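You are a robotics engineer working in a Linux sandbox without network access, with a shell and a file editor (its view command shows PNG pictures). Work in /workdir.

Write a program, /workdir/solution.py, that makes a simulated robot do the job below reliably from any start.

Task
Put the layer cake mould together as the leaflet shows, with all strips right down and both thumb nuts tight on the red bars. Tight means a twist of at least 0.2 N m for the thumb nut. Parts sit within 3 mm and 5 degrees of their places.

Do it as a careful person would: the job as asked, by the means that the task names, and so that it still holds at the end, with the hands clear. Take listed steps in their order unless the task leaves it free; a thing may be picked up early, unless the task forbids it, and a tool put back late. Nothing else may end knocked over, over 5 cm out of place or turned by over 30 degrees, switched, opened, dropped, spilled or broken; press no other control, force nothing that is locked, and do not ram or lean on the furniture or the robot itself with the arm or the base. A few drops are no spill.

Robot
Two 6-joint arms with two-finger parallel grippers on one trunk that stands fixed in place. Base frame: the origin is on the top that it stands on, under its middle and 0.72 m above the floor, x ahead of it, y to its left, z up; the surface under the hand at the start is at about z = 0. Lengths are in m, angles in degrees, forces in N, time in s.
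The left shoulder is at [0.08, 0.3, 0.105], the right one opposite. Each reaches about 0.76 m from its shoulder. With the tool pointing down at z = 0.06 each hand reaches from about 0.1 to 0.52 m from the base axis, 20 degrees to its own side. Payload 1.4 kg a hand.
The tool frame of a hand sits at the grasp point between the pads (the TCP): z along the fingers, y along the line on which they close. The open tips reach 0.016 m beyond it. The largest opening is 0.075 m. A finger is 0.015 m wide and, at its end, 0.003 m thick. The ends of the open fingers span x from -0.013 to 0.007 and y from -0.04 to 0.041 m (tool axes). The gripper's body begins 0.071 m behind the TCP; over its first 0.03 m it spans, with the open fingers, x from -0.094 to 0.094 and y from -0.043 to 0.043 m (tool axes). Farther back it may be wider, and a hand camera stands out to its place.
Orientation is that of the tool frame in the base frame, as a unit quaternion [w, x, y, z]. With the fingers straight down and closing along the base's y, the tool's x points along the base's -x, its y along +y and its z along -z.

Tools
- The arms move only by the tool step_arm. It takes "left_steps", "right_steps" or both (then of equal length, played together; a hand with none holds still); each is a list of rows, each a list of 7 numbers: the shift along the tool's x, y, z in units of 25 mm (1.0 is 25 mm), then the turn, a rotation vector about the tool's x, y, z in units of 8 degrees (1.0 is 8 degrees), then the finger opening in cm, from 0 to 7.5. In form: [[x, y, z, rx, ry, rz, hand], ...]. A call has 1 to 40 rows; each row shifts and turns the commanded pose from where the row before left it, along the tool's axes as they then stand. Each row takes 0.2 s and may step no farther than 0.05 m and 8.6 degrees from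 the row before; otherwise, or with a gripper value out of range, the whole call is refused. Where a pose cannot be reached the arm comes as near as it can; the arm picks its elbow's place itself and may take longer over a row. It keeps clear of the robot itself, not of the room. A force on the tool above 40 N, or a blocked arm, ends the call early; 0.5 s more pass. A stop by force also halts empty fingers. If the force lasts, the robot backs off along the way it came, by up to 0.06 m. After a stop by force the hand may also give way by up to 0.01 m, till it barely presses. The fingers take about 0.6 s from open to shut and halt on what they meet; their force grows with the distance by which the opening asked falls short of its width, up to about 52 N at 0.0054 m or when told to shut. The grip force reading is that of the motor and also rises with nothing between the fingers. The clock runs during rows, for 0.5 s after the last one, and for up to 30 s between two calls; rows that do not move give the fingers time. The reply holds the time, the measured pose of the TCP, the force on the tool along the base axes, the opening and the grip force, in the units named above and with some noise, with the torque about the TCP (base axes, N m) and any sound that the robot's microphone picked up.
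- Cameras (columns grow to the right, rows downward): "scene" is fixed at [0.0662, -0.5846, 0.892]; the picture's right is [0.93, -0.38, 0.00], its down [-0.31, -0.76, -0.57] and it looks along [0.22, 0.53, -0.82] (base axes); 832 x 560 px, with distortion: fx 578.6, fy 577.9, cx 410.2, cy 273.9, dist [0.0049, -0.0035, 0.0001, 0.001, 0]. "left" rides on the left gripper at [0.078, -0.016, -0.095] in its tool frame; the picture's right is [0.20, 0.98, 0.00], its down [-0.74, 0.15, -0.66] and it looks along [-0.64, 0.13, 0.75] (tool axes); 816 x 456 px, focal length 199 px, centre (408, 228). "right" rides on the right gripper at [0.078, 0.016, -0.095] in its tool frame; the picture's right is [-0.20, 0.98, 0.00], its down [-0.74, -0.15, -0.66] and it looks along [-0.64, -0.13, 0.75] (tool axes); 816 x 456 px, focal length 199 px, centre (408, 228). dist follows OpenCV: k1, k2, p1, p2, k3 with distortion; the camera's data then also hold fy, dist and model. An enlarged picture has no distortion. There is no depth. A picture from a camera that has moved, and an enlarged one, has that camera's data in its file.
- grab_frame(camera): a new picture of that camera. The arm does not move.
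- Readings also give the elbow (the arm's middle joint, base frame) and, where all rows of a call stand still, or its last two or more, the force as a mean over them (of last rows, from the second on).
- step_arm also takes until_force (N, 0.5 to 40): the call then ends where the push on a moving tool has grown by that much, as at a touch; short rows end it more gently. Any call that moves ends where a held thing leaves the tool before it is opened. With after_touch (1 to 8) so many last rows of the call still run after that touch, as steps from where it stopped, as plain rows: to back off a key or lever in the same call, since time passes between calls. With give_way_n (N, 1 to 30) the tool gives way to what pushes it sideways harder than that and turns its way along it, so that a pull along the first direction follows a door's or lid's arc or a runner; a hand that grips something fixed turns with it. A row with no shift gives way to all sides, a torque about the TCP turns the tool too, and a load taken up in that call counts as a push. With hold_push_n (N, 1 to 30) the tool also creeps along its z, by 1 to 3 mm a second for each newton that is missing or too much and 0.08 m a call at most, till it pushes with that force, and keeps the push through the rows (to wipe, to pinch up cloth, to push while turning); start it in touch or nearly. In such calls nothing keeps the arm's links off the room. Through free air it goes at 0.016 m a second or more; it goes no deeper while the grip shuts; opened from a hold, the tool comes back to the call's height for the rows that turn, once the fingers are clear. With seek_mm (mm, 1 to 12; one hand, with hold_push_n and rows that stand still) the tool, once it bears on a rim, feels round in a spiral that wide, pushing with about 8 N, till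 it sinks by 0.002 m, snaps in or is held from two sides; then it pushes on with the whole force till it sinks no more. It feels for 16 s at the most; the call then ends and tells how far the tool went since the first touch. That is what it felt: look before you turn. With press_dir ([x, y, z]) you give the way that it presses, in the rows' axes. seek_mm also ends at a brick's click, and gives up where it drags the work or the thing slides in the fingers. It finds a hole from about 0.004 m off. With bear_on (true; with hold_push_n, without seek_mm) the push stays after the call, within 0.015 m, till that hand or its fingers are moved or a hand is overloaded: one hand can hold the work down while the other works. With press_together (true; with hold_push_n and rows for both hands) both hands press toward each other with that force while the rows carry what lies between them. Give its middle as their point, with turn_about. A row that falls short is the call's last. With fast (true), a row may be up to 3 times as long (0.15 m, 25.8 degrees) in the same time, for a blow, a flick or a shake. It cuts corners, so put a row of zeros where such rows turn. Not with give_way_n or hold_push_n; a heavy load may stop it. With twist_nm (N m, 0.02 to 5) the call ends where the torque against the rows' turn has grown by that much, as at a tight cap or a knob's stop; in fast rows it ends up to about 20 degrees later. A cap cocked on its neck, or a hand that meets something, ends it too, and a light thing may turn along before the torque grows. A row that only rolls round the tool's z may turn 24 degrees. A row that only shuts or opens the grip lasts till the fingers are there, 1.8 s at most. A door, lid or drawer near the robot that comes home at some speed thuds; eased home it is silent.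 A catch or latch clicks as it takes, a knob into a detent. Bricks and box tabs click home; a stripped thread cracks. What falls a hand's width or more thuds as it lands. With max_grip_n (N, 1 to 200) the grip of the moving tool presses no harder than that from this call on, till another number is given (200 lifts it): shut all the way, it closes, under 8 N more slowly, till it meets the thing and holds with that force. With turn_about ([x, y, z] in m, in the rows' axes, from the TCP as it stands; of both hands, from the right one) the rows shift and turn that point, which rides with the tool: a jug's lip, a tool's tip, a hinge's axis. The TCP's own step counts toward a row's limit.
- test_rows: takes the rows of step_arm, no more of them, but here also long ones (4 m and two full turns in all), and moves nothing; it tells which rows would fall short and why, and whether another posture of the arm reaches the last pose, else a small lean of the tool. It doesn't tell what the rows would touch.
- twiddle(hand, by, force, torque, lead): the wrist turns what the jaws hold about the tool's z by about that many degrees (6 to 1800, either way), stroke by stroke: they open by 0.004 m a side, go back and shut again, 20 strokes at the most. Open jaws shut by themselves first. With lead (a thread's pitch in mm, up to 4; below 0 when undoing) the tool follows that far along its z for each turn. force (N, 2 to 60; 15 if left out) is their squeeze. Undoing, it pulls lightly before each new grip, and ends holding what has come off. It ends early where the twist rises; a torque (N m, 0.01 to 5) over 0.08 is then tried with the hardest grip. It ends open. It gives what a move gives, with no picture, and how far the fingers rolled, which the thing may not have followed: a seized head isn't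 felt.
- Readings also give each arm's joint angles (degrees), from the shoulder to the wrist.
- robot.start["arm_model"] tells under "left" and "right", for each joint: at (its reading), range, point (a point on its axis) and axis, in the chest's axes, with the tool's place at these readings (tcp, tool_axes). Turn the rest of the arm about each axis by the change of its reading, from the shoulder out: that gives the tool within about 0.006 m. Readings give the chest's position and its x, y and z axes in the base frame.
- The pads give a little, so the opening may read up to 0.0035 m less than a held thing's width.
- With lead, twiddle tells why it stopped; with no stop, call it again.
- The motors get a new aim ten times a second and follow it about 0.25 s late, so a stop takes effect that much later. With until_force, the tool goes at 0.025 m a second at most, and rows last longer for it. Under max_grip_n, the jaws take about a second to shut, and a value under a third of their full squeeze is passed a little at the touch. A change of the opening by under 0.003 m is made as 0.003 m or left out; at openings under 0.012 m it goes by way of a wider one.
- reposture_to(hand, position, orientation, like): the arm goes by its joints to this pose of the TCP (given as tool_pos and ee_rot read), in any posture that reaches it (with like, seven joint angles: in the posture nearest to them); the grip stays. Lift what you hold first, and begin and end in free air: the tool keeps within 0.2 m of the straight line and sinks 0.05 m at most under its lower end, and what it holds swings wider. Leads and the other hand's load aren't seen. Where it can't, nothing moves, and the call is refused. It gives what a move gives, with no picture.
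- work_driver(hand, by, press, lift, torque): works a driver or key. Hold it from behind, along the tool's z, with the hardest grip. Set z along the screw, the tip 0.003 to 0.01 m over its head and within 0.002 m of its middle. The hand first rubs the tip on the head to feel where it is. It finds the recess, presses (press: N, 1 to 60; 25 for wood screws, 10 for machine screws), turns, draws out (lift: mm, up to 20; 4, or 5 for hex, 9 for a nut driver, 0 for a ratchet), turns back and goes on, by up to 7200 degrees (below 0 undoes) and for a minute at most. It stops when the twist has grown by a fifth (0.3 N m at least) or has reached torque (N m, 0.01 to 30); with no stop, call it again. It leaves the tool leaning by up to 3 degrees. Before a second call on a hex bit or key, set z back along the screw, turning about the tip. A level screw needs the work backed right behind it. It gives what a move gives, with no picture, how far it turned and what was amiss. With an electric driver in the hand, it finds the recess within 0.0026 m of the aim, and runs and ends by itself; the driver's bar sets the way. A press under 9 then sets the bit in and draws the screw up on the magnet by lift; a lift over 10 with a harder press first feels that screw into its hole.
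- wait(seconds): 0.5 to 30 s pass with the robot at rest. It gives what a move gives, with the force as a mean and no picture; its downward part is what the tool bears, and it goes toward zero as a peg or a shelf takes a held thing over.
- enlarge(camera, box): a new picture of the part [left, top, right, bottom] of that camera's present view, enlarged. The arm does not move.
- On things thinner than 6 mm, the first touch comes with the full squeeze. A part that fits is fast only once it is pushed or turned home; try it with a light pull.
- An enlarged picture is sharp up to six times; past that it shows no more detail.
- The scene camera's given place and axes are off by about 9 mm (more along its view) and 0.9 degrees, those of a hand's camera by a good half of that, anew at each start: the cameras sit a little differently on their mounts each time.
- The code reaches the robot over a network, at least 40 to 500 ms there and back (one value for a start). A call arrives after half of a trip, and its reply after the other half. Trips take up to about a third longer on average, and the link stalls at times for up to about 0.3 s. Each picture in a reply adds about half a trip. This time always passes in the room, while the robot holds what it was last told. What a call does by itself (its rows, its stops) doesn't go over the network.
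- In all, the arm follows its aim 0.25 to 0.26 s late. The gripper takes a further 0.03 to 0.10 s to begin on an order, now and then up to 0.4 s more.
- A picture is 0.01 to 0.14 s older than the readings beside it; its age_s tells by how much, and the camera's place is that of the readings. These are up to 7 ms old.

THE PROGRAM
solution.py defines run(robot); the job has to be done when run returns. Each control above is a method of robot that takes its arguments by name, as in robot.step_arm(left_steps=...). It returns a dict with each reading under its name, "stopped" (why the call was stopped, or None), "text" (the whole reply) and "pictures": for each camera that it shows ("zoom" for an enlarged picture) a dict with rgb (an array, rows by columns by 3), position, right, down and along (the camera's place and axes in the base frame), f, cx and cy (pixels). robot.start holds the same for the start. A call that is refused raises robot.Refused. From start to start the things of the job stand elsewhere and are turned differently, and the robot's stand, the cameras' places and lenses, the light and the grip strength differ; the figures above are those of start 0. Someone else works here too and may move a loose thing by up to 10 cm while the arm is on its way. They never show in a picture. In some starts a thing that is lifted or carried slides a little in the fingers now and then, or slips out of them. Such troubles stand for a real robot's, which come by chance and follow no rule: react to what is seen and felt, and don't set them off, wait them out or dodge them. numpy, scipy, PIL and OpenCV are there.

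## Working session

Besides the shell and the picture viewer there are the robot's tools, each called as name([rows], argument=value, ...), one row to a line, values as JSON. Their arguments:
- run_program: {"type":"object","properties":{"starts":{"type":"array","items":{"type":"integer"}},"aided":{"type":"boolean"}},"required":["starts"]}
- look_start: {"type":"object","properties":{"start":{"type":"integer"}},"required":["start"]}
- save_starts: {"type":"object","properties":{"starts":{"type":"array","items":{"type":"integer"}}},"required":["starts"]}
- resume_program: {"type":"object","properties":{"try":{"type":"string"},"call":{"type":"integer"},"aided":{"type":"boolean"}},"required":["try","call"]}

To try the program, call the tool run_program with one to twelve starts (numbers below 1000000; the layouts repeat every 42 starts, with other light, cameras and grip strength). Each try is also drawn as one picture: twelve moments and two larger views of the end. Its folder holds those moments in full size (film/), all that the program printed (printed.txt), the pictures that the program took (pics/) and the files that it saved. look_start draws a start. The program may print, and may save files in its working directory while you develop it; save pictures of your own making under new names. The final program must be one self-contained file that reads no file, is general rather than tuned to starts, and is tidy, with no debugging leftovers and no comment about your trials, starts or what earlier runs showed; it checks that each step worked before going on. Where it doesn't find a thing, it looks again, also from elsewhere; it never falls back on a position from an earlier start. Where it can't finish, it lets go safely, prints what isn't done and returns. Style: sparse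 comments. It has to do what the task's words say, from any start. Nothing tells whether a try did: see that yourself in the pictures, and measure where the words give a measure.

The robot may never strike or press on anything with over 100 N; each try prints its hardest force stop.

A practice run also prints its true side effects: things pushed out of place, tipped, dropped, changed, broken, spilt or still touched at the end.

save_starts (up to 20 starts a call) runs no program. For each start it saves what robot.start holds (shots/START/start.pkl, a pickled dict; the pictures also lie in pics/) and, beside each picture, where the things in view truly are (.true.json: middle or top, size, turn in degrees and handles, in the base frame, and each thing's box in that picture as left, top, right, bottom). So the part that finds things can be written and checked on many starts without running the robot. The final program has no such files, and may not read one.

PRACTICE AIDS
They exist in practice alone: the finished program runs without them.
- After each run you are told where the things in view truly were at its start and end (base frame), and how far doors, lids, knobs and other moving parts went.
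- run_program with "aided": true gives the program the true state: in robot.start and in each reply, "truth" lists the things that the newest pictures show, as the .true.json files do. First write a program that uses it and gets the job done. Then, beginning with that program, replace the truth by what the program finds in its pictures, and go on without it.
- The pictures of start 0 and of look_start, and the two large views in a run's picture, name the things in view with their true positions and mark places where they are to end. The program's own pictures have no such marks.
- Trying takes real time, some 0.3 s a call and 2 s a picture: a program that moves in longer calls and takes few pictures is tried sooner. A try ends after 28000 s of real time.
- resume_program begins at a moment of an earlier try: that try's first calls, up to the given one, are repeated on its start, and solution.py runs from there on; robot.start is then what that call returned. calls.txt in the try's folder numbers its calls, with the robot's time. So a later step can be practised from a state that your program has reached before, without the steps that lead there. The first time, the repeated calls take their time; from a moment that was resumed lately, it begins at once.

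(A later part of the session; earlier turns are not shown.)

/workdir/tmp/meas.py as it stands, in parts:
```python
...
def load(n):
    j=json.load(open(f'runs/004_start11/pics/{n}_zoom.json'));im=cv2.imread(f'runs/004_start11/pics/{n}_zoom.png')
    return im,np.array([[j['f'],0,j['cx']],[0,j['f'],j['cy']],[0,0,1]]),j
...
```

```bash
cd /workdir; ls; ls dev tmp runs; cat dev/base.py
```

```text
an1.py
dev
mont.py
pics
runs
shots
solution.py
start0
tmp
dev:
__pycache__
base.py
vis.py

runs:
004_start11
005_start0
005_start8
006_start2
006_start8
007_start20
007_start3

tmp:
006_start2_fit.pkl
006_start8_fit.pkl
a.png
col.py
f.py
fing.py
fing2.py
k.py
m0.png
m1.png
m2.png
m3.png
meas.py
t1.py
t2.py
t3.py
import numpy as np, cv2, pickle
from scipy.spatial.transform import Rotation as Rot
np.set_printoptions(precision=2,suppress=True,linewidth=200)
D=np.pi/180
def rotm(v): return cv2.Rodrigues(np.asarray(v,float))[0]
def rotv(R): return Rot.from_matrix(R).as_rotvec()
def frame(p=(0,0,0),R=None):
    T=np.eye(4);T[:3,3]=p
    if R is not None:T[:3,:3]=R
    return T
def twist(x): return frame(x[:3],rotm(x[3:]))
def untwist(T): return np.r_[T[:3,3],rotv(T[:3,:3])]
def inv(T): return frame(-T[:3,:3].T@T[:3,3],T[:3,:3].T)
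def flat(x,y,yaw,z=0): return frame((x,y,z),rotm((0,0,yaw)))
def apply(T,P): return np.asarray(P)@T[:3,:3].T+T[:3,3]
def down(p,yaw,lean=0):
    "tool pointing down, its x along yaw"
    return frame(p,rotm((0,0,yaw))@np.diag([1.,-1,-1])@rotm((0,lean,0)))
IDX=[0,1,3,4,5,6]
class Kin:
    def __init__(s,start,side):
        m=start['arm_model'][side];ch=np.array(start['chest position'])
        s.at=np.radians(m['at'])[IDX];s.pt=np.array(m['point'])[IDX]+ch
        s.ax=np.array(m['axis'])[IDX];s.ax/=np.linalg.norm(s.ax,axis=1)[:,None]
        s.T0=frame(np.array(m['tcp'])+ch,Rot.from_matrix(np.array(m['tool_axes']).T).as_matrix())
        s.lim=np.radians(m['range'])[IDX]
    def chain(s,q):
        R=np.eye(3);t=np.zeros(3);A=np.empty((6,3));P=np.empty((6,3))
        for i in range(6):
            A[i]=R@s.ax[i];P[i]=R@s.pt[i]+t
            R=R@rotm(s.ax[i]*(q[i]-s.at[i]));t=P[i]-R@s.pt[i]
        return frame(t,R)@s.T0,A,P
    def fk(s,q): return s.chain(q)[0]
    def jac(s,q):
        T,A,P=s.chain(q);return T,np.vstack([np.cross(A,T[:3,3]-P).T,A.T])
    def ik(s,T,q,n=30):
        q=q.copy()
        for _ in range(n):
            A,J=s.jac(q);e=np.r_[T[:3,3]-A[:3,3],rotv(T[:3,:3]@A[:3,:3].T)]
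            if np.abs(e).max()<1e-6: return q
            d=np.linalg.solve(J.T@J+1e-7*np.eye(6),J.T@e);q+=d*min(1,0.4/np.abs(d).max())
        return None
    def seed(s,T):
        d=T[:3,3]-s.pt[0];az=np.arctan2(d[1],d[0]);q=np.radians([0,25,75,75,90,0.]);q[0]=az*s.ax[0,2]
        R=s.fk(q)[:3,:3];a=s.chain(q)[1][5]
        q[5]=np.arctan2(np.cross(R[:,1],T[:3,1])@a,R[:,1]@T[:3,1]);return q
    def solve(s,T,margin=4*D):
        q=s.ik(T,s.seed(T))
        if q is None or (q<s.lim[:,0]+margin).any() or (q>s.lim[:,1]-margin).any(): return None
        return q
def read_pose(r,h): return frame(r[h+'_tool_pos'],Rot.from_quat(r[h+'_ee_rot'],scalar_first=True).as_matrix())
def read_q(r,h,k):
    q=np.radians(r[h+'_joint angles'])[IDX];T,J=k.jac(q)
    A=np.vstack([np.eye(6)/(.04*D),J[:3]/1e-4]);b=np.r_[np.zeros(6),(np.array(r[h+'_tool_pos'])-T[:3,3])/1e-4]
    return q+np.linalg.lstsq(A,b,rcond=None)[0]
FRIC=np.radians([.25,.65,.6,.35,.4,.33])
class Arm(Kin):
    def __init__(s,robot,side,log):
        Kin.__init__(s,robot.start,side);s.robot=robot;s.side=side;s.log=log
        s.take(robot.start);s.qc=s.q.copy();s.gap=7.5
    def take(s,r): s.r=r;s.q=read_q(r,s.side,s)
    def send(s,qs,gap=None,free=True,**k):
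        if gap is not None:s.gap=gap
        while len(qs):
            rows=[];A=s.fk(s.qc)
            for q in qs[:40]:
                B=s.fk(q);x=untwist(inv(A)@B);rows.append([*map(float,x[:3]/.025),*map(float,x[3:]/D/8),float(s.gap)]);A=B
            r=s.robot.step_arm(**{s.side+'_steps':rows},**k);s.take(r);s.qc=qs[:40][-1].copy();qs=qs[40:]
            s.log.append(('step',s.side,rows,k,s.qc.copy(),s.q.copy(),{a:b for a,b in r.items() if a not in('pictures','truth')}))
            if r['stopped']: print('stopped',r['stopped']);s.qc=s.q.copy();return r
        if free: s.qc=s.q+np.clip(s.qc-s.q,-1.6*FRIC,1.6*FRIC)
        return r
    def split(s,q0,q1,mm=.03,deg=6):
        n=1
        while True:
            qs=[q0+(q1-q0)*i/n for i in range(n+1)];Ts=[s.fk(q) for q in qs]
            w=max(max(np.linalg.norm(x[:3])/mm,np.linalg.norm(x[3:])/D/deg) for x in [untwist(inv(a)@b) for a,b in zip(Ts,Ts[1:])])
            if w<=1:return qs[1:]
            n=int(np.ceil(n*w*1.02))
    def goq(s,q,gap=None,**k):
        e=q-s.q;qc=np.where(np.abs(e)>.06*D,q+FRIC*np.sign(e),s.qc)
        return s.send(s.split(s.qc,qc),gap,**k)
    def line(s,T,gap=None,mm=.02,**k):
        A=s.fk(s.q);x=untwist(inv(A)@T);n=int(max(1,np.ceil(np.linalg.norm(x[:3])/mm),np.ceil(np.linalg.norm(x[3:])/D/5)))
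        q=s.q;d=s.qc-s.q;qs=[]
        for i in range(1,n+1):
            q1=s.ik(A@twist(x*i/n),q);e=q1-q;d=np.where(np.abs(e)>.06*D/n,FRIC*np.sign(e),d);qs.append(q1+d);q=q1
        return s.send(qs,gap,**k)
    def shot(s,tag,box=None,cam=None):
        cam=cam or s.side
        p=(s.robot.grab_frame(camera=cam)['pictures'][cam] if box is None else s.robot.enlarge(camera=cam,box=box)['pictures']['zoom'])
        s.log.append(('pic',s.side,tag,cam,p,s.q.copy(),s.qc.copy(),s.r[s.side+'_finger_gap']));return p
    def still(s,n=2,gap=None,**k): return s.send([s.qc.copy()]*n,gap,**k)
def things(tr,name): return [t for t in tr if t['name']==name]
```

```bash
cd /workdir; cat dev/vis.py; cat solution.py
```

```text
from base import *
MM=1e-3
TABLE,PALE,WOOD,BRASS,GREEN,RED,DARK,OTHER=range(8)
class Node:
    def __init__(s,T,parent=None,shape=None): s.T,s.parent,s.shape=T,parent,shape
    def world(s): return s.T if s.parent is None else s.parent.world()@s.T
    def line(s): return [s]+(s.parent.line() if s.parent else [])
class Shape:
    def __init__(s,colour,step=3):
        s.colour,s.step=colour,step;s.P=np.zeros((0,3));s.U=np.zeros((0,3));s.G=np.zeros(0,int);s.names=[];s.boxes=np.zeros((0,2,3));s.rods=[]
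    def add(s,P,U,name):
        if name not in s.names:s.names.append(name)
        s.P=np.vstack([s.P,P*MM]);s.U=np.vstack([s.U,U]);s.G=np.r_[s.G,[s.names.index(name)]*len(P)]
    def edge(s,a,b,name='',step=None):
        a,b=np.array(a,float),np.array(b,float);L=np.linalg.norm(b-a);n=max(1,int(round(L/(step or s.step))))
        s.add(a+(b-a)*((np.arange(n)+1)/(n+1))[:,None],np.tile((b-a)/L,(n,1)),name)
    def loop(s,x0,x1,y0,y1,z,name='',end=None):
        for y in(y0,y1):s.edge((x0,y,z),(x1,y,z),name+'L')
        for x in(x0,x1):s.edge((x,y0,z),(x,y1,z),name+'E',end)
    def ring(s,x,y,z,r,n,name=''):
        a=np.arange(n)*2*np.pi/n;s.add(np.c_[x+r*np.cos(a),y+r*np.sin(a),np.full(n,z)],np.c_[-np.sin(a),np.cos(a),0*a],name)
    def box(s,x0,x1,y0,y1,z0,z1): s.boxes=np.concatenate([s.boxes,np.array([[[x0,y0,z0],[x1,y1,z1]]])*MM])
    def samples(s,eye):
        P,U,G=[s.P],[s.U],[s.G]
        for x,y,r,z0,z1 in s.rods:
            d=eye[:2]/MM-(x,y);L=np.hypot(*d)
            if L<2*r: continue
            z=np.arange(z0,z1,2.)
            for a in np.arctan2(d[1],d[0])+np.array([1,-1])*np.arccos(r/L):
                P.append(np.c_[0*z+x+r*np.cos(a),0*z+y+r*np.sin(a),z]*MM);U.append(np.tile((0,0,1.),(len(z),1)));G.append(np.full(len(z),-1))
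        return np.vstack(P),np.vstack(U),np.concatenate(G)
GROOVES=(-67.5,-22.5,22.5,67.5);NOTCHES=(-56,0,56);STUDS=(-88,88);DECK=13;STUD_TOP=77
def plate_shape():
    s=Shape(PALE);s.loop(-115,115,-90,90,DECK,'top');s.box(-115,115,-90,90,3,DECK)
    for g in GROOVES: s.loop(-104.5,104.5,g-4.3,g+4.3,DECK,'gr',1.5)
    for x in STUDS: s.rods.append((x,0,4,16,74));s.box(x-2.7,x+2.7,-2.7,2.7,DECK,STUD_TOP)
    return s
def holder_shape(L,W):
    s=Shape(WOOD);s.loop(-L/2,L/2,-W/2,W/2,21,'top');s.box(-L/2,L/2,-W/2,W/2,0,21)
    for x in(-L/2,L/2):
        for y in(-W/2,W/2): s.edge((x,y,2),(x,y,21),'corner')
    return s
def long_shape():
    s=Shape(PALE);cuts=[-102]+[n+d for n in NOTCHES for d in(-3,3)]+[102]
    s.box(-102,102,-2.5,2.5,0,24)
    for a,b in zip(cuts[::2],cuts[1::2]):
        s.box(a,b,-2.5,2.5,24,42);s.box(a+2,b-2,-2.5,2.5,42,44)
        for y in(-2.5,2.5):
            s.edge((a+2,y,44),(b-2,y,44),'top')
            for x in(a,b): s.edge((x,y,0 if abs(x)>100 else 24),(x,y,42),'end' if abs(x)>100 else 'notch',2)
        for x in(a,b): s.edge((x,-2.5,42),(x,2.5,42),'lip',1.5)
    for y in(-2.5,2.5): s.edge((-102,y,0),(102,y,0),'bot')
    return s
def cross_shape():
    s=Shape(GREEN);cuts=[-83]+[n+d for n in GROOVES for d in(-3,3)]+[83]
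    s.box(-83,83,-2.5,2.5,20,40);s.loop(-83,83,-2.5,2.5,40,'top',1.)
    for a,b in zip(cuts[::2],cuts[1::2]):
        s.box(a,b,-2.5,2.5,0,20)
        for y in(-2.5,2.5):
            s.edge((a+2,y,0),(b-2,y,0),'bot')
            for x in(a,b): s.edge((x,y,2),(x,y,40 if abs(x)>80 else 20),'end' if abs(x)>80 else 'notch',2)
    return s
def bar_shape():
    s=Shape(RED);s.loop(-80,80,-11,11,16,'top',1.5);s.box(-80,80,-11,11,6,16);s.ring(0,0,16,4.6,20,'hole')
    for k in(-1,1):
        s.box(*sorted((k*70.5,k*80)),-11,11,0,6);s.edge((-70,k*11,6),(70,k*11,6),'bot');s.edge((k*80,-11,0),(k*80,11,0),'foot',2)
        for y in(-11,11): s.edge((k*80,y,0),(k*80,y,16),'corner',2)
    return s
def nut_shape():
    s=Shape(BRASS);s.ring(0,0,15.5,14.5,48,'top');s.ring(0,0,16,4.1,24,'hole');s.ring(0,0,5,14.5,48,'bot');s.rods.append((0,0,14.7,6,15))
    s.box(-10,10,-10,10,5,15.4);s.box(-13.4,13.4,-5,5,5,15.4);s.box(-5,5,-13.4,13.4,5,15.4)
    return s
PLATE,LONG,CROSS,BAR,NUT=plate_shape(),long_shape(),cross_shape(),bar_shape(),nut_shape()
LONG_RACK,CROSS_RACK=holder_shape(226,154),holder_shape(188,114)
def cam_pose(p):
    return frame(p['position'],Rot.from_matrix(np.array([p['right'],p['down'],p['along']]).T).as_matrix())
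def chroma(rgb):
    L=np.log(cv2.GaussianBlur(rgb.astype(np.float32),(0,0),.7)+6)
    return L[...,0]-L[...,1],L[...,2]-L[...,1],L.mean(2)
def table_tone(rgb):
    u,v,l=chroma(rgb);m=(v-u>.1)&(l>np.log(45))&(v>-.05)
    if m.mean()<.02: return np.array([-.25,.13,np.log(110)])
    for _ in range(3):
        t=np.array([np.median(a[m]) for a in(u,v,l)]);m=(v-u>t[1]-t[0]-.1)&(l>np.log(45))&(v>-.05)
    return t
class View:
    def __init__(s,p,cam,tone=None):
        s.cam=cam;s.f,s.c=float(p['f']),np.array([p['cx'],p['cy']],float)-.5;rgb=np.ascontiguousarray(p['rgb'])
        if 'dist' in p:
            K=np.array([[s.f,0,s.c[0]],[0,p.get('fy',s.f),s.c[1]],[0,0,1]]);N=K.copy();N[1,1]=s.f
            rgb=cv2.undistort(rgb,K,np.array(p['dist'],float),None,N)
        s.rgb=rgb;s.img=rgb.astype(np.float32);s.h,s.w=rgb.shape[:2]
        s.tone=table_tone(rgb) if tone is None else tone
        u,v,l=chroma(rgb);u=u-s.tone[0]-.27;v=v-s.tone[1]+.14;l=l-s.tone[2]
        L=np.full(u.shape,OTHER,np.uint8)
        L[(np.abs(u)<.2)&(v>-.35)&(v<.15)]=PALE
        L[(v-u>.17)&(v>-.08)]=TABLE
        L[(l<-.62)&(v-u<.2)&(np.abs(u)<.25)&(v>-.4)]=DARK;L[l<-1.5]=DARK
        L[(u>.05)&(v<-.4)]=WOOD;L[(u>0)&(v<-1.3)]=BRASS
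        L[(u<-.22)&(v<-.25)]=GREEN;L[(u>.55)&(v>-1.2*u)]=RED
        s.label=L;s.hidden=np.zeros(u.shape,np.uint8)
    def pix(s,Q): return Q[...,:2]/np.maximum(Q[...,2:],1e-3)*s.f+s.c
    def project(s,P,node=None):
        T=inv(s.cam.world())
        return s.pix(apply(T if node is None else T@node.world(),P))
    def at(s,arr,uv,outside):
        i=np.rint(uv).astype(int);ok=(i[...,0]>=0)&(i[...,0]<s.w)&(i[...,1]>=0)&(i[...,1]<s.h)
        return np.where(ok,arr[np.clip(i[...,1],0,s.h-1),np.clip(i[...,0],0,s.w-1)],outside)
def blocked(eye,P,solids):
    out=np.zeros(len(P),bool)
    for b in solids:
        if not len(b.shape.boxes):continue
        A=inv(b.world());e=apply(A,eye);d=apply(A,P)-e;d=np.where(np.abs(d)<1e-9,1e-9,d)[:,None]
        t0=(b.shape.boxes[:,0]+.05*MM-e)/d;t1=(b.shape.boxes[:,1]-.05*MM-e)/d
        lo,hi=np.minimum(t0,t1).max(2),np.maximum(t0,t1).min(2)
        out|=((lo<hi)&(lo<1)&(hi>0)).any(1)
    return out
class Track:
    def __init__(s,view,body,solids):
        s.view,s.body=view,body;C=view.cam.world();B=body.world()
        P,U,G=body.shape.samples(apply(inv(B),C[:3,3]));Q=apply(inv(C)@B,P);uv=view.pix(Q)
        ok=(Q[:,2]>.02)&(view.at(view.hidden,uv,1)==0)&(uv>3).all(1)&(uv<(view.w-4,view.h-4)).all(1)
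        ok&=np.linalg.norm(np.cross(Q/np.linalg.norm(Q,axis=1)[:,None],U@(inv(C)@B)[:3,:3].T),axis=1)>.12
        ok[ok]=~blocked(C[:3,3],apply(B,P[ok]),solids)
        s.P,s.U,s.G=P[ok],U[ok],G[ok]
    def place(s):
        T=inv(s.view.cam.world())@s.body.world();s.Q=apply(T,s.P);s.uv=s.view.pix(s.Q)
        d=s.view.pix(s.Q+s.U@T[:3,:3].T*1e-4)-s.uv;d/=np.linalg.norm(d,axis=1)[:,None]+1e-12;s.n=np.c_[-d[:,1],d[:,0]]
    def search(s,reach):
        s.place();v=s.view;t=np.arange(-np.ceil(reach)-2,np.ceil(reach)+2.1,.5);d=np.c_[s.n[:,1],-s.n[:,0]]
        line=s.uv[:,None]+t[:,None]*s.n[:,None]
        prof=sum(cv2.remap(v.img,(line+k*d[:,None]).astype(np.float32),None,cv2.INTER_LINEAR,borderMode=cv2.BORDER_REPLICATE) for k in(-1.2,0,1.2))/3
        g=np.linalg.norm(prof[:,3:]-prof[:,:-3],axis=2);t=(t[3:]+t[:-3])/2
        bright=np.linalg.norm(prof[:,3:]+prof[:,:-3],axis=2)/2
        a,b,c=g[:,:-2],g[:,1:-1],g[:,2:]
        w=np.where((b>a)&(b>=c),np.clip((b-5)/(.3*bright[:,1:-1]+15),0,1),0)
        s.t=t[1:-1]+.25*np.clip((a-c)/np.minimum(a-2*b+c,-1e-6),-1,1)
        pts=s.uv[:,None]+s.t[...,None]*s.n[:,None];own=np.zeros(w.shape,bool)
        for k in(-2,2):
            L=v.at(v.label,pts+k*s.n[:,None],OTHER);own|=np.isin(L,KIN[s.body.shape.colour])
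        s.w=w*np.where(own,1,.15)*(v.at(v.hidden,pts,1)==0);s.uv0,s.n0=s.uv,s.n
    def pull(s,sigma):
        s.place();r=s.t-((s.uv-s.uv0)*s.n0).sum(1)[:,None];k=s.w*np.exp(-.5*(r/sigma)**2);z=k.sum(1)
        return (k*r).sum(1)/(z+1e-9),z/(z+.12)
KIN={PALE:(PALE,),WOOD:(WOOD,BRASS),BRASS:(WOOD,BRASS),GREEN:(GREEN,),RED:(RED,),DARK:(DARK,)}
def fit(views,bodies,free,solids=None,start=4.,end=.7):
    """free: {node: six sigmas (mm, degrees)}"""
    nodes=list(free);T0=[n.T.copy() for n in nodes];solids=solids or bodies
    W0=np.concatenate([1/(np.array(free[n],float)*np.repeat([MM,D],3))**2 for n in nodes])
    sigmas=np.geomspace(start,end,max(2,int(np.log(start/end)/.4)+2))
    for level,sigma in enumerate(sigmas):
        if level in(0,len(sigmas)-2): tracks=[t for t in(Track(v,b,solids) for v in views for b in bodies) if len(t.P)]
        for t in tracks:t.search(2.5*sigma)
        for _ in range(5):
            H=np.diag(W0);g=-W0*np.concatenate([untwist(inv(a)@n.T) for a,n in zip(T0,nodes)])
            for t in tracks:
                r,w=t.pull(sigma);v=t.view;Q=t.Q;A=inv(v.cam.world())
                a=np.c_[t.n0,-(t.n0*Q[:,:2]).sum(1)/Q[:,2]]*v.f/Q[:,2:];J=np.zeros((len(Q),len(g)));bl,cl=t.body.line(),v.cam.line()
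                for i,n in enumerate(nodes):
                    sign=(n in bl)-(n in cl)
                    if sign:
                        F=A@n.world();b=a@F[:3,:3];J[:,6*i:6*i+6]=sign*np.c_[b,np.cross(apply(inv(F),Q),b)]
                w=w/(3*sigma**2);H=H+J.T@(J*w[:,None]);g=g+J.T@(w*r)
            x=np.linalg.solve(H,g)
            for i,n in enumerate(nodes):n.T=n.T@twist(x[6*i:6*i+6]*1.3)
    out={b:[0,0] for b in bodies}
    for t in tracks: out[t.body][0]+=t.pull(end)[1].sum();out[t.body][1]+=len(t.P)
    return out,np.linalg.inv(H),tracks
def draw(view,tracks,scale=1,sigma=.7):
    im=cv2.resize(view.rgb[:,:,::-1],None,fx=scale,fy=scale,interpolation=cv2.INTER_CUBIC)
    for t in tracks:
        if t.view is not view: continue
        r,w=t.pull(sigma)
        for p,k in zip(t.uv,w): cv2.circle(im,tuple(np.rint(((p+.5)*scale-.5)*4).astype(int)),3,(0,255,255) if k>.4 else (255,0,255),-1,cv2.LINE_AA,2)
    return im
import sys,time; sys.path.insert(0,'/workdir/dev')
from base import *
def run(robot):
    log=[];rng=np.random.default_rng(1);out=[]
    a=Arm(robot,'left',log)
    S=np.array([1,1,-1,1,1,1.])
    def raw(qs): a.send(qs,free=False)
    for trial in range(24):
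        while True:
            T=down([rng.uniform(.25,.4),rng.uniform(.05,.3),.125],rng.uniform(-np.pi,np.pi),rng.uniform(-15,5)*D);q=a.solve(T,8*D)
            if q is not None and min(a.fk(a.q+(q-a.q)*t)[2,3] for t in np.linspace(0,1,10))>.1:break
        mode=trial%4;E=[];t0=time.time();c=q.copy()
        if mode==0:
            for i in range(5):
                e=q-a.q
                if i==0: raw(a.split(a.qc,q+FRIC*np.sign(e)))
                else:
                    d=a.qc-a.q;want=.75*FRIC*np.sign(e);d=np.where(np.abs(e)<.05*D,d*.8,np.where(d*np.sign(e)<want*np.sign(e),want,d)+e);raw([a.q+d]*2)
                E.append(untwist(inv(T)@a.fk(a.q)))
        else:
            amps={1:[1.4,1.2,1,.8,.6,.4],2:[1.6,1.3,1.,.7],3:[2,1.75,1.5,1.25,1,.75,.5]}[mode];rep={1:2,2:2,3:1}[mode]
            for i in range(5):
                qs=a.split(a.qc,c) if i==0 else []
                for j,k in enumerate(amps): qs+=[c+FRIC*S*k*(-1)**j]*rep
                raw(qs+[c]);c=c+(q-a.q);E.append(untwist(inv(T)@a.fk(a.q)))
        out.append((mode,E,time.time()-t0))
    pickle.dump((log,out),open('log.pkl','wb'))
    for m in range(4):
        E=np.array([o[1] for o in out if o[0]==m]);print(m,np.sqrt((E[...,:3]**2).sum(2).mean(0))*1e3,np.sqrt((E[...,3:]**2).sum(2).mean(0))/D,np.mean([o[2] for o in out if o[0]==m]))
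```

View /workdir/start0/pics/000_scene.png

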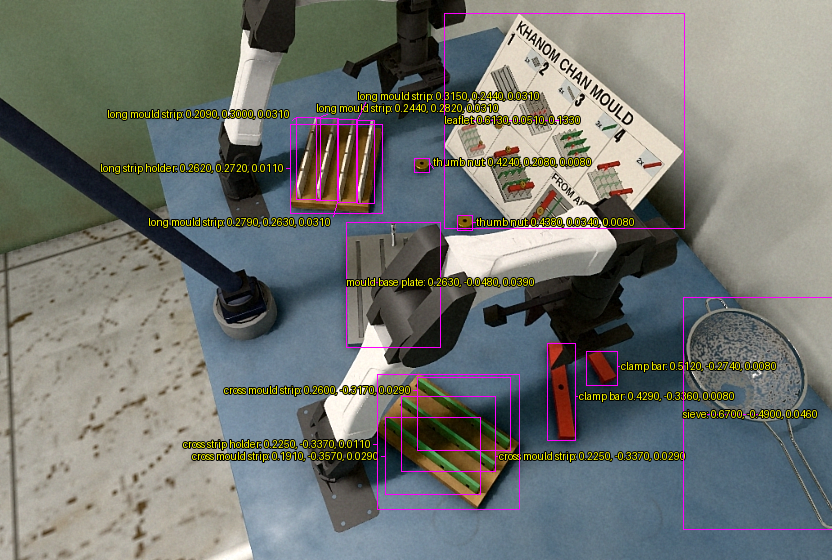

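```bash
cd /workdir; cat tmp/t2.py; echo -----; cat tmp/fing2.py; echo ----; cat mont.py; ls runs/004_start11/pics; python3 -c "
import json;print(json.dumps(json.load(open('shots/0/pics/000_scene.true.json')))[:2500])"
```

```text
import sys,time; sys.path.insert(0,'/workdir/dev')
from vis import *
from scipy.optimize import least_squares
for run in ('006_start2','006_start8'):
  log,st=pickle.load(open(f'runs/{run}/log.pkl','rb'));res=pickle.load(open(f'tmp/{run}_fit.pkl','rb'))
  for side in('left','right'):
    k=Kin(st,side);M=inv(k.T0)@cam_pose(st['pictures'][side]);R=[r for r in res if r[0]==side and r[5][0]/r[5][1]>.76]
    def grav(q):
        T,A,P=k.chain(q);m=[0,1.5,1.,.5,.4,1.0];c=[P[0],(P[1]+P[2])/2,(P[2]+P[3])/2,(P[3]+P[4])/2,P[5],(P[5]+T[:3,3])/2+T[:3,0]*-.02]
        return np.array([sum(np.cross(c[j]-P[i],[0,0,-9.8*m[j]])@A[i] for j in range(i,6)) for i in range(6)])
    G=[grav(r[1]) for r in R]
    for name,use in (('off',[1,0,0,0,0]),('+grav',[1,1,0,0,0]),('+lash',[1,0,1,0,0]),('+gain',[1,0,0,1,0]),('+base',[1,0,0,0,1]),('grav+lash',[1,1,1,0,0]),('all',[1,1,1,1,1])):
        def f(x,raw=False):
            o=[]
            for r,g in zip(R,G):
                q=r[1]+D*(x[:6]+use[1]*x[6:12]*g/3+use[2]*x[12:18]*np.clip((r[2]-r[1])/FRIC,-1,1)+use[3]*x[18:24]*(r[1]-R[0][1]))
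                B=twist(np.array([x[30]*MM,x[31]*MM,use[4]*x[33]*MM,use[4]*x[34]*D,use[4]*x[35]*D,x[32]*D*.1]))
                T=B@k.fk(q)@twist(x[24:30]*np.repeat([MM,D],3));e=untwist(inv(T)@r[3]@inv(M));o.append(e/np.repeat([MM,D],3))
            o=np.array(o)
            if raw:return o
            return np.r_[(o/[.5,.5,.5,.15,.15,.15]).ravel(),x/np.r_[[4]*6,[2]*6,[1]*6,[2]*6,4,4,4,.5,.5,.5,3,3,10,3,1,1]]
        x=least_squares(f,np.zeros(36),loss='soft_l1').x;o=f(x,True)
        print(run,side,len(R),name,'rms',np.sqrt((o**2).mean(0)))
        if name in('off','all'):print(x.reshape(6,6)[[0,4,5] if name=='off' else slice(None)])
-----
import sys,time; sys.path.insert(0,'/workdir/dev')
from vis import *
import vis
V=np.array([[-50,2.2,-38],[-9,0,8],[2,0,15],[7,0,15],[7,2,15],[8,5.5,-14],[6,16,-40]],float)
SEG=[(0,1,16),(1,2,4),(3,4,3),(4,5,10),(5,6,10)]
def basis():
    B=[];Ud=[]
    for a,b,n in SEG:
        for t in (np.arange(n)+1)/(n+1):
            w=np.zeros(len(V));w[a]=1-t;w[b]=t;B.append(w);u=np.zeros(len(V));u[a]=-1;u[b]=1;Ud.append(u)
    return np.array(B),np.array(Ud)
B,Ud=basis()
def shape(sgn):
    s=Shape(DARK);U=Ud@V;s.add(B@V*[1,sgn,1],U/np.linalg.norm(U,axis=1)[:,None]*[1,sgn,1],'');s.G=np.arange(len(B));return s
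sets=[]
for i in range(44):
    st=pickle.load(open(f'shots/{i}/start.pkl','rb'))
    for side in('left','right'):
        M=inv(Kin(st,side).T0)@cam_pose(st['pictures'][side]);sets.append([M,[(st['pictures'][side],.075)]])
for run,i in(('006_start2',2),('006_start8',8)):
    log,st=pickle.load(open(f'runs/{run}/log.pkl','rb'))
    for j,side in enumerate(('left','right')):
        sets[2*i+j][1]+=[(l[4],l[7]) for l in log if l[0]=='pic' and l[1]==side and l[2]=='fingers' and l[7]>.039]
S=[]
for M,pics in sets:
    mount=Node(np.eye(4));cam=Node(M,mount);tone=table_tone(pics[0][0]['rgb'])
    vs=[View(p,cam,tone) for p,g in pics]
    for v in vs: v.rgb=None if len(vs)==1 else v.rgb
    S.append((mount,vs,[g for p,g in pics]))
del sets
sig=np.array([3.5]*3+[.3]*3)*np.repeat([MM,D],3)
for it in range(9):
    n=V.size;H=np.eye(n)/6**2;g=np.zeros(n);keep=[];sc=[];X=[]
    for mount,vs,gaps in S:
        def bod(gap): return [Node(frame((0,s*gap/2,0)),None,shape(s)) for s in(-1,1)]
        if it in(0,3):
            best=None
            for j,d in enumerate([(0,0,0),(0,7,0),(0,-7,0),(5,0,5),(-5,0,-5)]):
                mount.T=frame(np.array(d)*MM);b=bod(.075);o,C,tk=fit(vs[:1],b,{mount:[5]*3+[.3]*3},start=8,end=1.5);s=sum(o[k][0] for k in b)
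                if best is None or s>best[0]:best=(s,mount.T)
            mount.T=best[1]
        Hm=np.diag(1/sig**2);gm=-untwist(mount.T)/sig**2;Hv=np.zeros((n,n));Hx=np.zeros((6,n));gv=np.zeros(n);sg=max(.8,3-it*.5);tot=0
        for v,gap in zip(vs,gaps):
            for s,b in zip((-1,1),bod(gap)):
                t=Track(v,b,[]);t.search(3*sg*v.f/199);r,w=t.pull(sg*(v.f/199)**.7);Q=t.Q;A=inv(v.cam.world());tot+=w.mean()/2/len(vs)
                if gap<.06: w=w*((t.G>=20)|(s*v.cam.world()[1,3]<0))
                a=np.c_[t.n0,-(t.n0*Q[:,:2]).sum(1)/Q[:,2]]*v.f/Q[:,2:];F=A@mount.world();bb=a@F[:3,:3]
                Jm=-np.c_[bb,np.cross(apply(inv(F),Q),bb)];Jv=(B[t.G][:,:,None]*((a@A[:3,:3])*[1,s,1]*MM)[:,None]).reshape(len(Q),-1)
                w=w/.5**2/(v.f/199)
                Hm+=Jm.T@(Jm*w[:,None]);gm+=Jm.T@(w*r);Hv+=Jv.T@(Jv*w[:,None]);Hx+=Jm.T@(Jv*w[:,None]);gv+=Jv.T@(w*r)
        Hi=np.linalg.inv(Hm);keep.append((Hi,gm,Hx));sc.append(tot)
        if tot>.5: H+=Hv-Hx.T@Hi@Hx;g+=gv-Hx.T@Hi@gm
    dv=np.linalg.solve(H,g);V=V+dv.reshape(-1,3)
    for (mount,_,_),(Hi,gm,Hx) in zip(S,keep): mount.T=mount.T@twist(Hi@(gm-Hx@dv));X.append(untwist(mount.T)/np.repeat([MM,D],3))
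    print(it,np.percentile(sc,[0,5,50]),np.mean(X,0),np.std(X,0),np.abs(X).max(0))
print(V.round(2).tolist());print([X[k] for k in(4,5,16,17)])
ims=[]
for k in(4,5,16,17):
    v=S[k][1][2];ims.append(draw(v,[(t.search(4),t)[1] for t in[Track(v,b,[]) for b in bod(.075)]],sigma=1.5))
cv2.imwrite('tmp/a.png',np.vstack([np.hstack(ims[:2]),np.hstack(ims[2:])])[::1])
----
import sys,cv2,numpy as np
# mont.py out cols scale files...
out,cols,sc=sys.argv[1],int(sys.argv[2]),float(sys.argv[3])
ims=[]
for f in sys.argv[4:]:
    im=cv2.imread(f); im=cv2.resize(im,None,fx=sc,fy=sc,interpolation=cv2.INTER_AREA if sc<1 else cv2.INTER_CUBIC)
    cv2.putText(im,f.split('/')[-1][:-4],(4,14),0,0.45,(0,255,255),1); ims.append(im)
h=max(i.shape[0] for i in ims); w=max(i.shape[1] for i in ims)
rows=(len(ims)+cols-1)//cols
M=np.zeros((rows*h,cols*w,3),np.uint8)
for k,i in enumerate(ims): M[k//cols*h:k//cols*h+i.shape[0],k%cols*w:k%cols*w+i.shape[1]]=i
cv2.imwrite(out,M)
000_left.json
000_left.png
000_right.json
000_right.png
000_scene.json
000_scene.png
001_zoom.json
001_zoom.png
002_zoom.json
002_zoom.png
003_zoom.json
003_zoom.png
004_zoom.json
004_zoom.png
005_zoom.json
005_zoom.png
006_zoom.json
006_zoom.png
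007_zoom.json
007_zoom.png
008_zoom.json
008_zoom.png
009_left.json
009_left.png
{"time_s": 0.0, "things": [{"name": "mould base plate", "centre": [0.263, -0.048, 0.039], "size": [0.23, 0.18, 0.077], "yaw": -108.0, "tilt": 0, "foot_top_z": [0.0, 0.077], "box": [346, 222, 440, 347]}, {"name": "long mould strip", "centre": [0.209, 0.3, 0.031], "size": [0.204, 0.005, 0.044], "yaw": -118.0, "tilt": 0, "foot_top_z": [0.009, 0.053], "box": [296, 117, 320, 199]}, {"name": "long mould strip", "centre": [0.244, 0.282, 0.031], "size": [0.204, 0.005, 0.044], "yaw": -118.0, "tilt": 0, "foot_top_z": [0.009, 0.053], "box": [316, 118, 338, 200]}, {"name": "long mould strip", "centre": [0.279, 0.263, 0.031], "size": [0.204, 0.005, 0.044], "yaw": -118.0, "tilt": 0, "foot_top_z": [0.009, 0.053], "box": [337, 119, 356, 202]}, {"name": "long mould strip", "centre": [0.315, 0.244, 0.031], "size": [0.204, 0.005, 0.044], "yaw": -118.0, "tilt": 0, "foot_top_z": [0.009, 0.053], "box": [357, 120, 374, 203]}, {"name": "cross mould strip", "centre": [0.191, -0.357, 0.029], "size": [0.166, 0.005, 0.04], "yaw": -60.0, "tilt": 0, "foot_top_z": [0.009, 0.049], "box": [385, 417, 480, 494]}, {"name": "cross mould strip", "centre": [0.225, -0.337, 0.029], "size": [0.166, 0.005, 0.04], "yaw": -60.0, "tilt": 0, "foot_top_z": [0.009, 0.049], "box": [401, 396, 495, 471]}, {"name": "cross mould strip", "centre": [0.26, -0.317, 0.029], "size": [0.166, 0.005, 0.04], "yaw": -60.0, "tilt": 0, "foot_top_z": [0.009, 0.049], "box": [417, 377, 510, 450]}, {"name": "clamp bar", "centre": [0.429, -0.336, 0.008], "size": [0.16, 0.022, 0.016], "yaw": 66.0, "tilt": 0, "foot_top_z": [0.0, 0.016], "box": [547, 343, 575, 440]}, {"name": "clamp bar", "centre": [0.512, -0.274, 0.008], "size": [0.16, 0.022, 0.016], "yaw": 88.0,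 "tilt": 0, "foot_top_z": [0.0, 0.016], "box": [586, 351, 617, 385]}, {"name": "thumb nut", "centre": [0.438, 0.034, 0.008], "size": [0.03, 0.03, 0.016], "yaw": 172.0, "tilt": 0, "foot_top_z": [0.0, 0.016], "box": [457, 215, 472, 230]}, {"name": "thumb nut", "centre": [0.424, 0.208, 0.008], "size": [0.03, 0.03, 0.016], "yaw": -94.0, "tilt": 0, "foot_top_z": [0.0, 0.016], "box": [414, 158, 429, 172]}, {"name": "long strip holder", "centre": [0.262, 0.272, 0.011], "size": [0.226, 0.154, 0.021], "yaw": -118.0, "tilt": 0, "foot_top_z": [0.0, 0.021], "box": [290, 124, 382, 213]}, {"name": "cross strip holder", "centre": [0.225, -0.337, 0.011], "size": [0.188, 0.114, 0.021], "yaw": -60.0, "tilt": 0, "foot_top_z": [0.0, 0.021], "box": [377, 374, 519, 509]}, {"name": "leaflet", 
```

View /workdir/shots/0/pics/000_left.png

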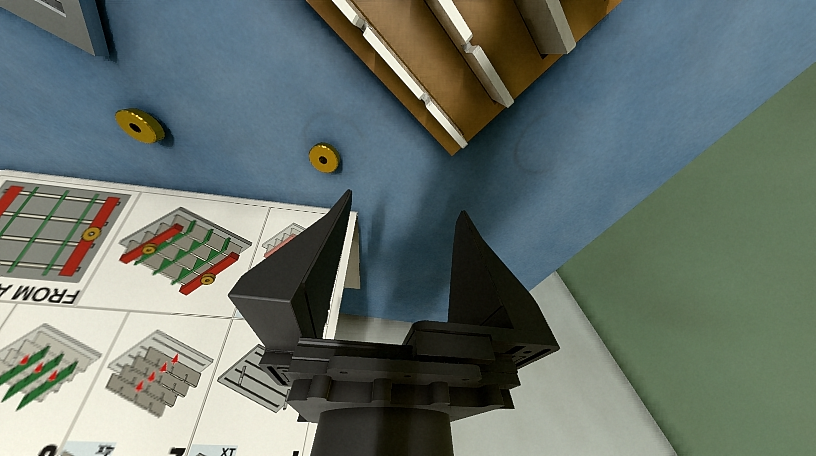

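```bash
cd /workdir; python3 mont.py tmp/a.png 2 0.9 runs/004_start11/pics/00[1-6]_zoom.png
```

```text
(no output)
```

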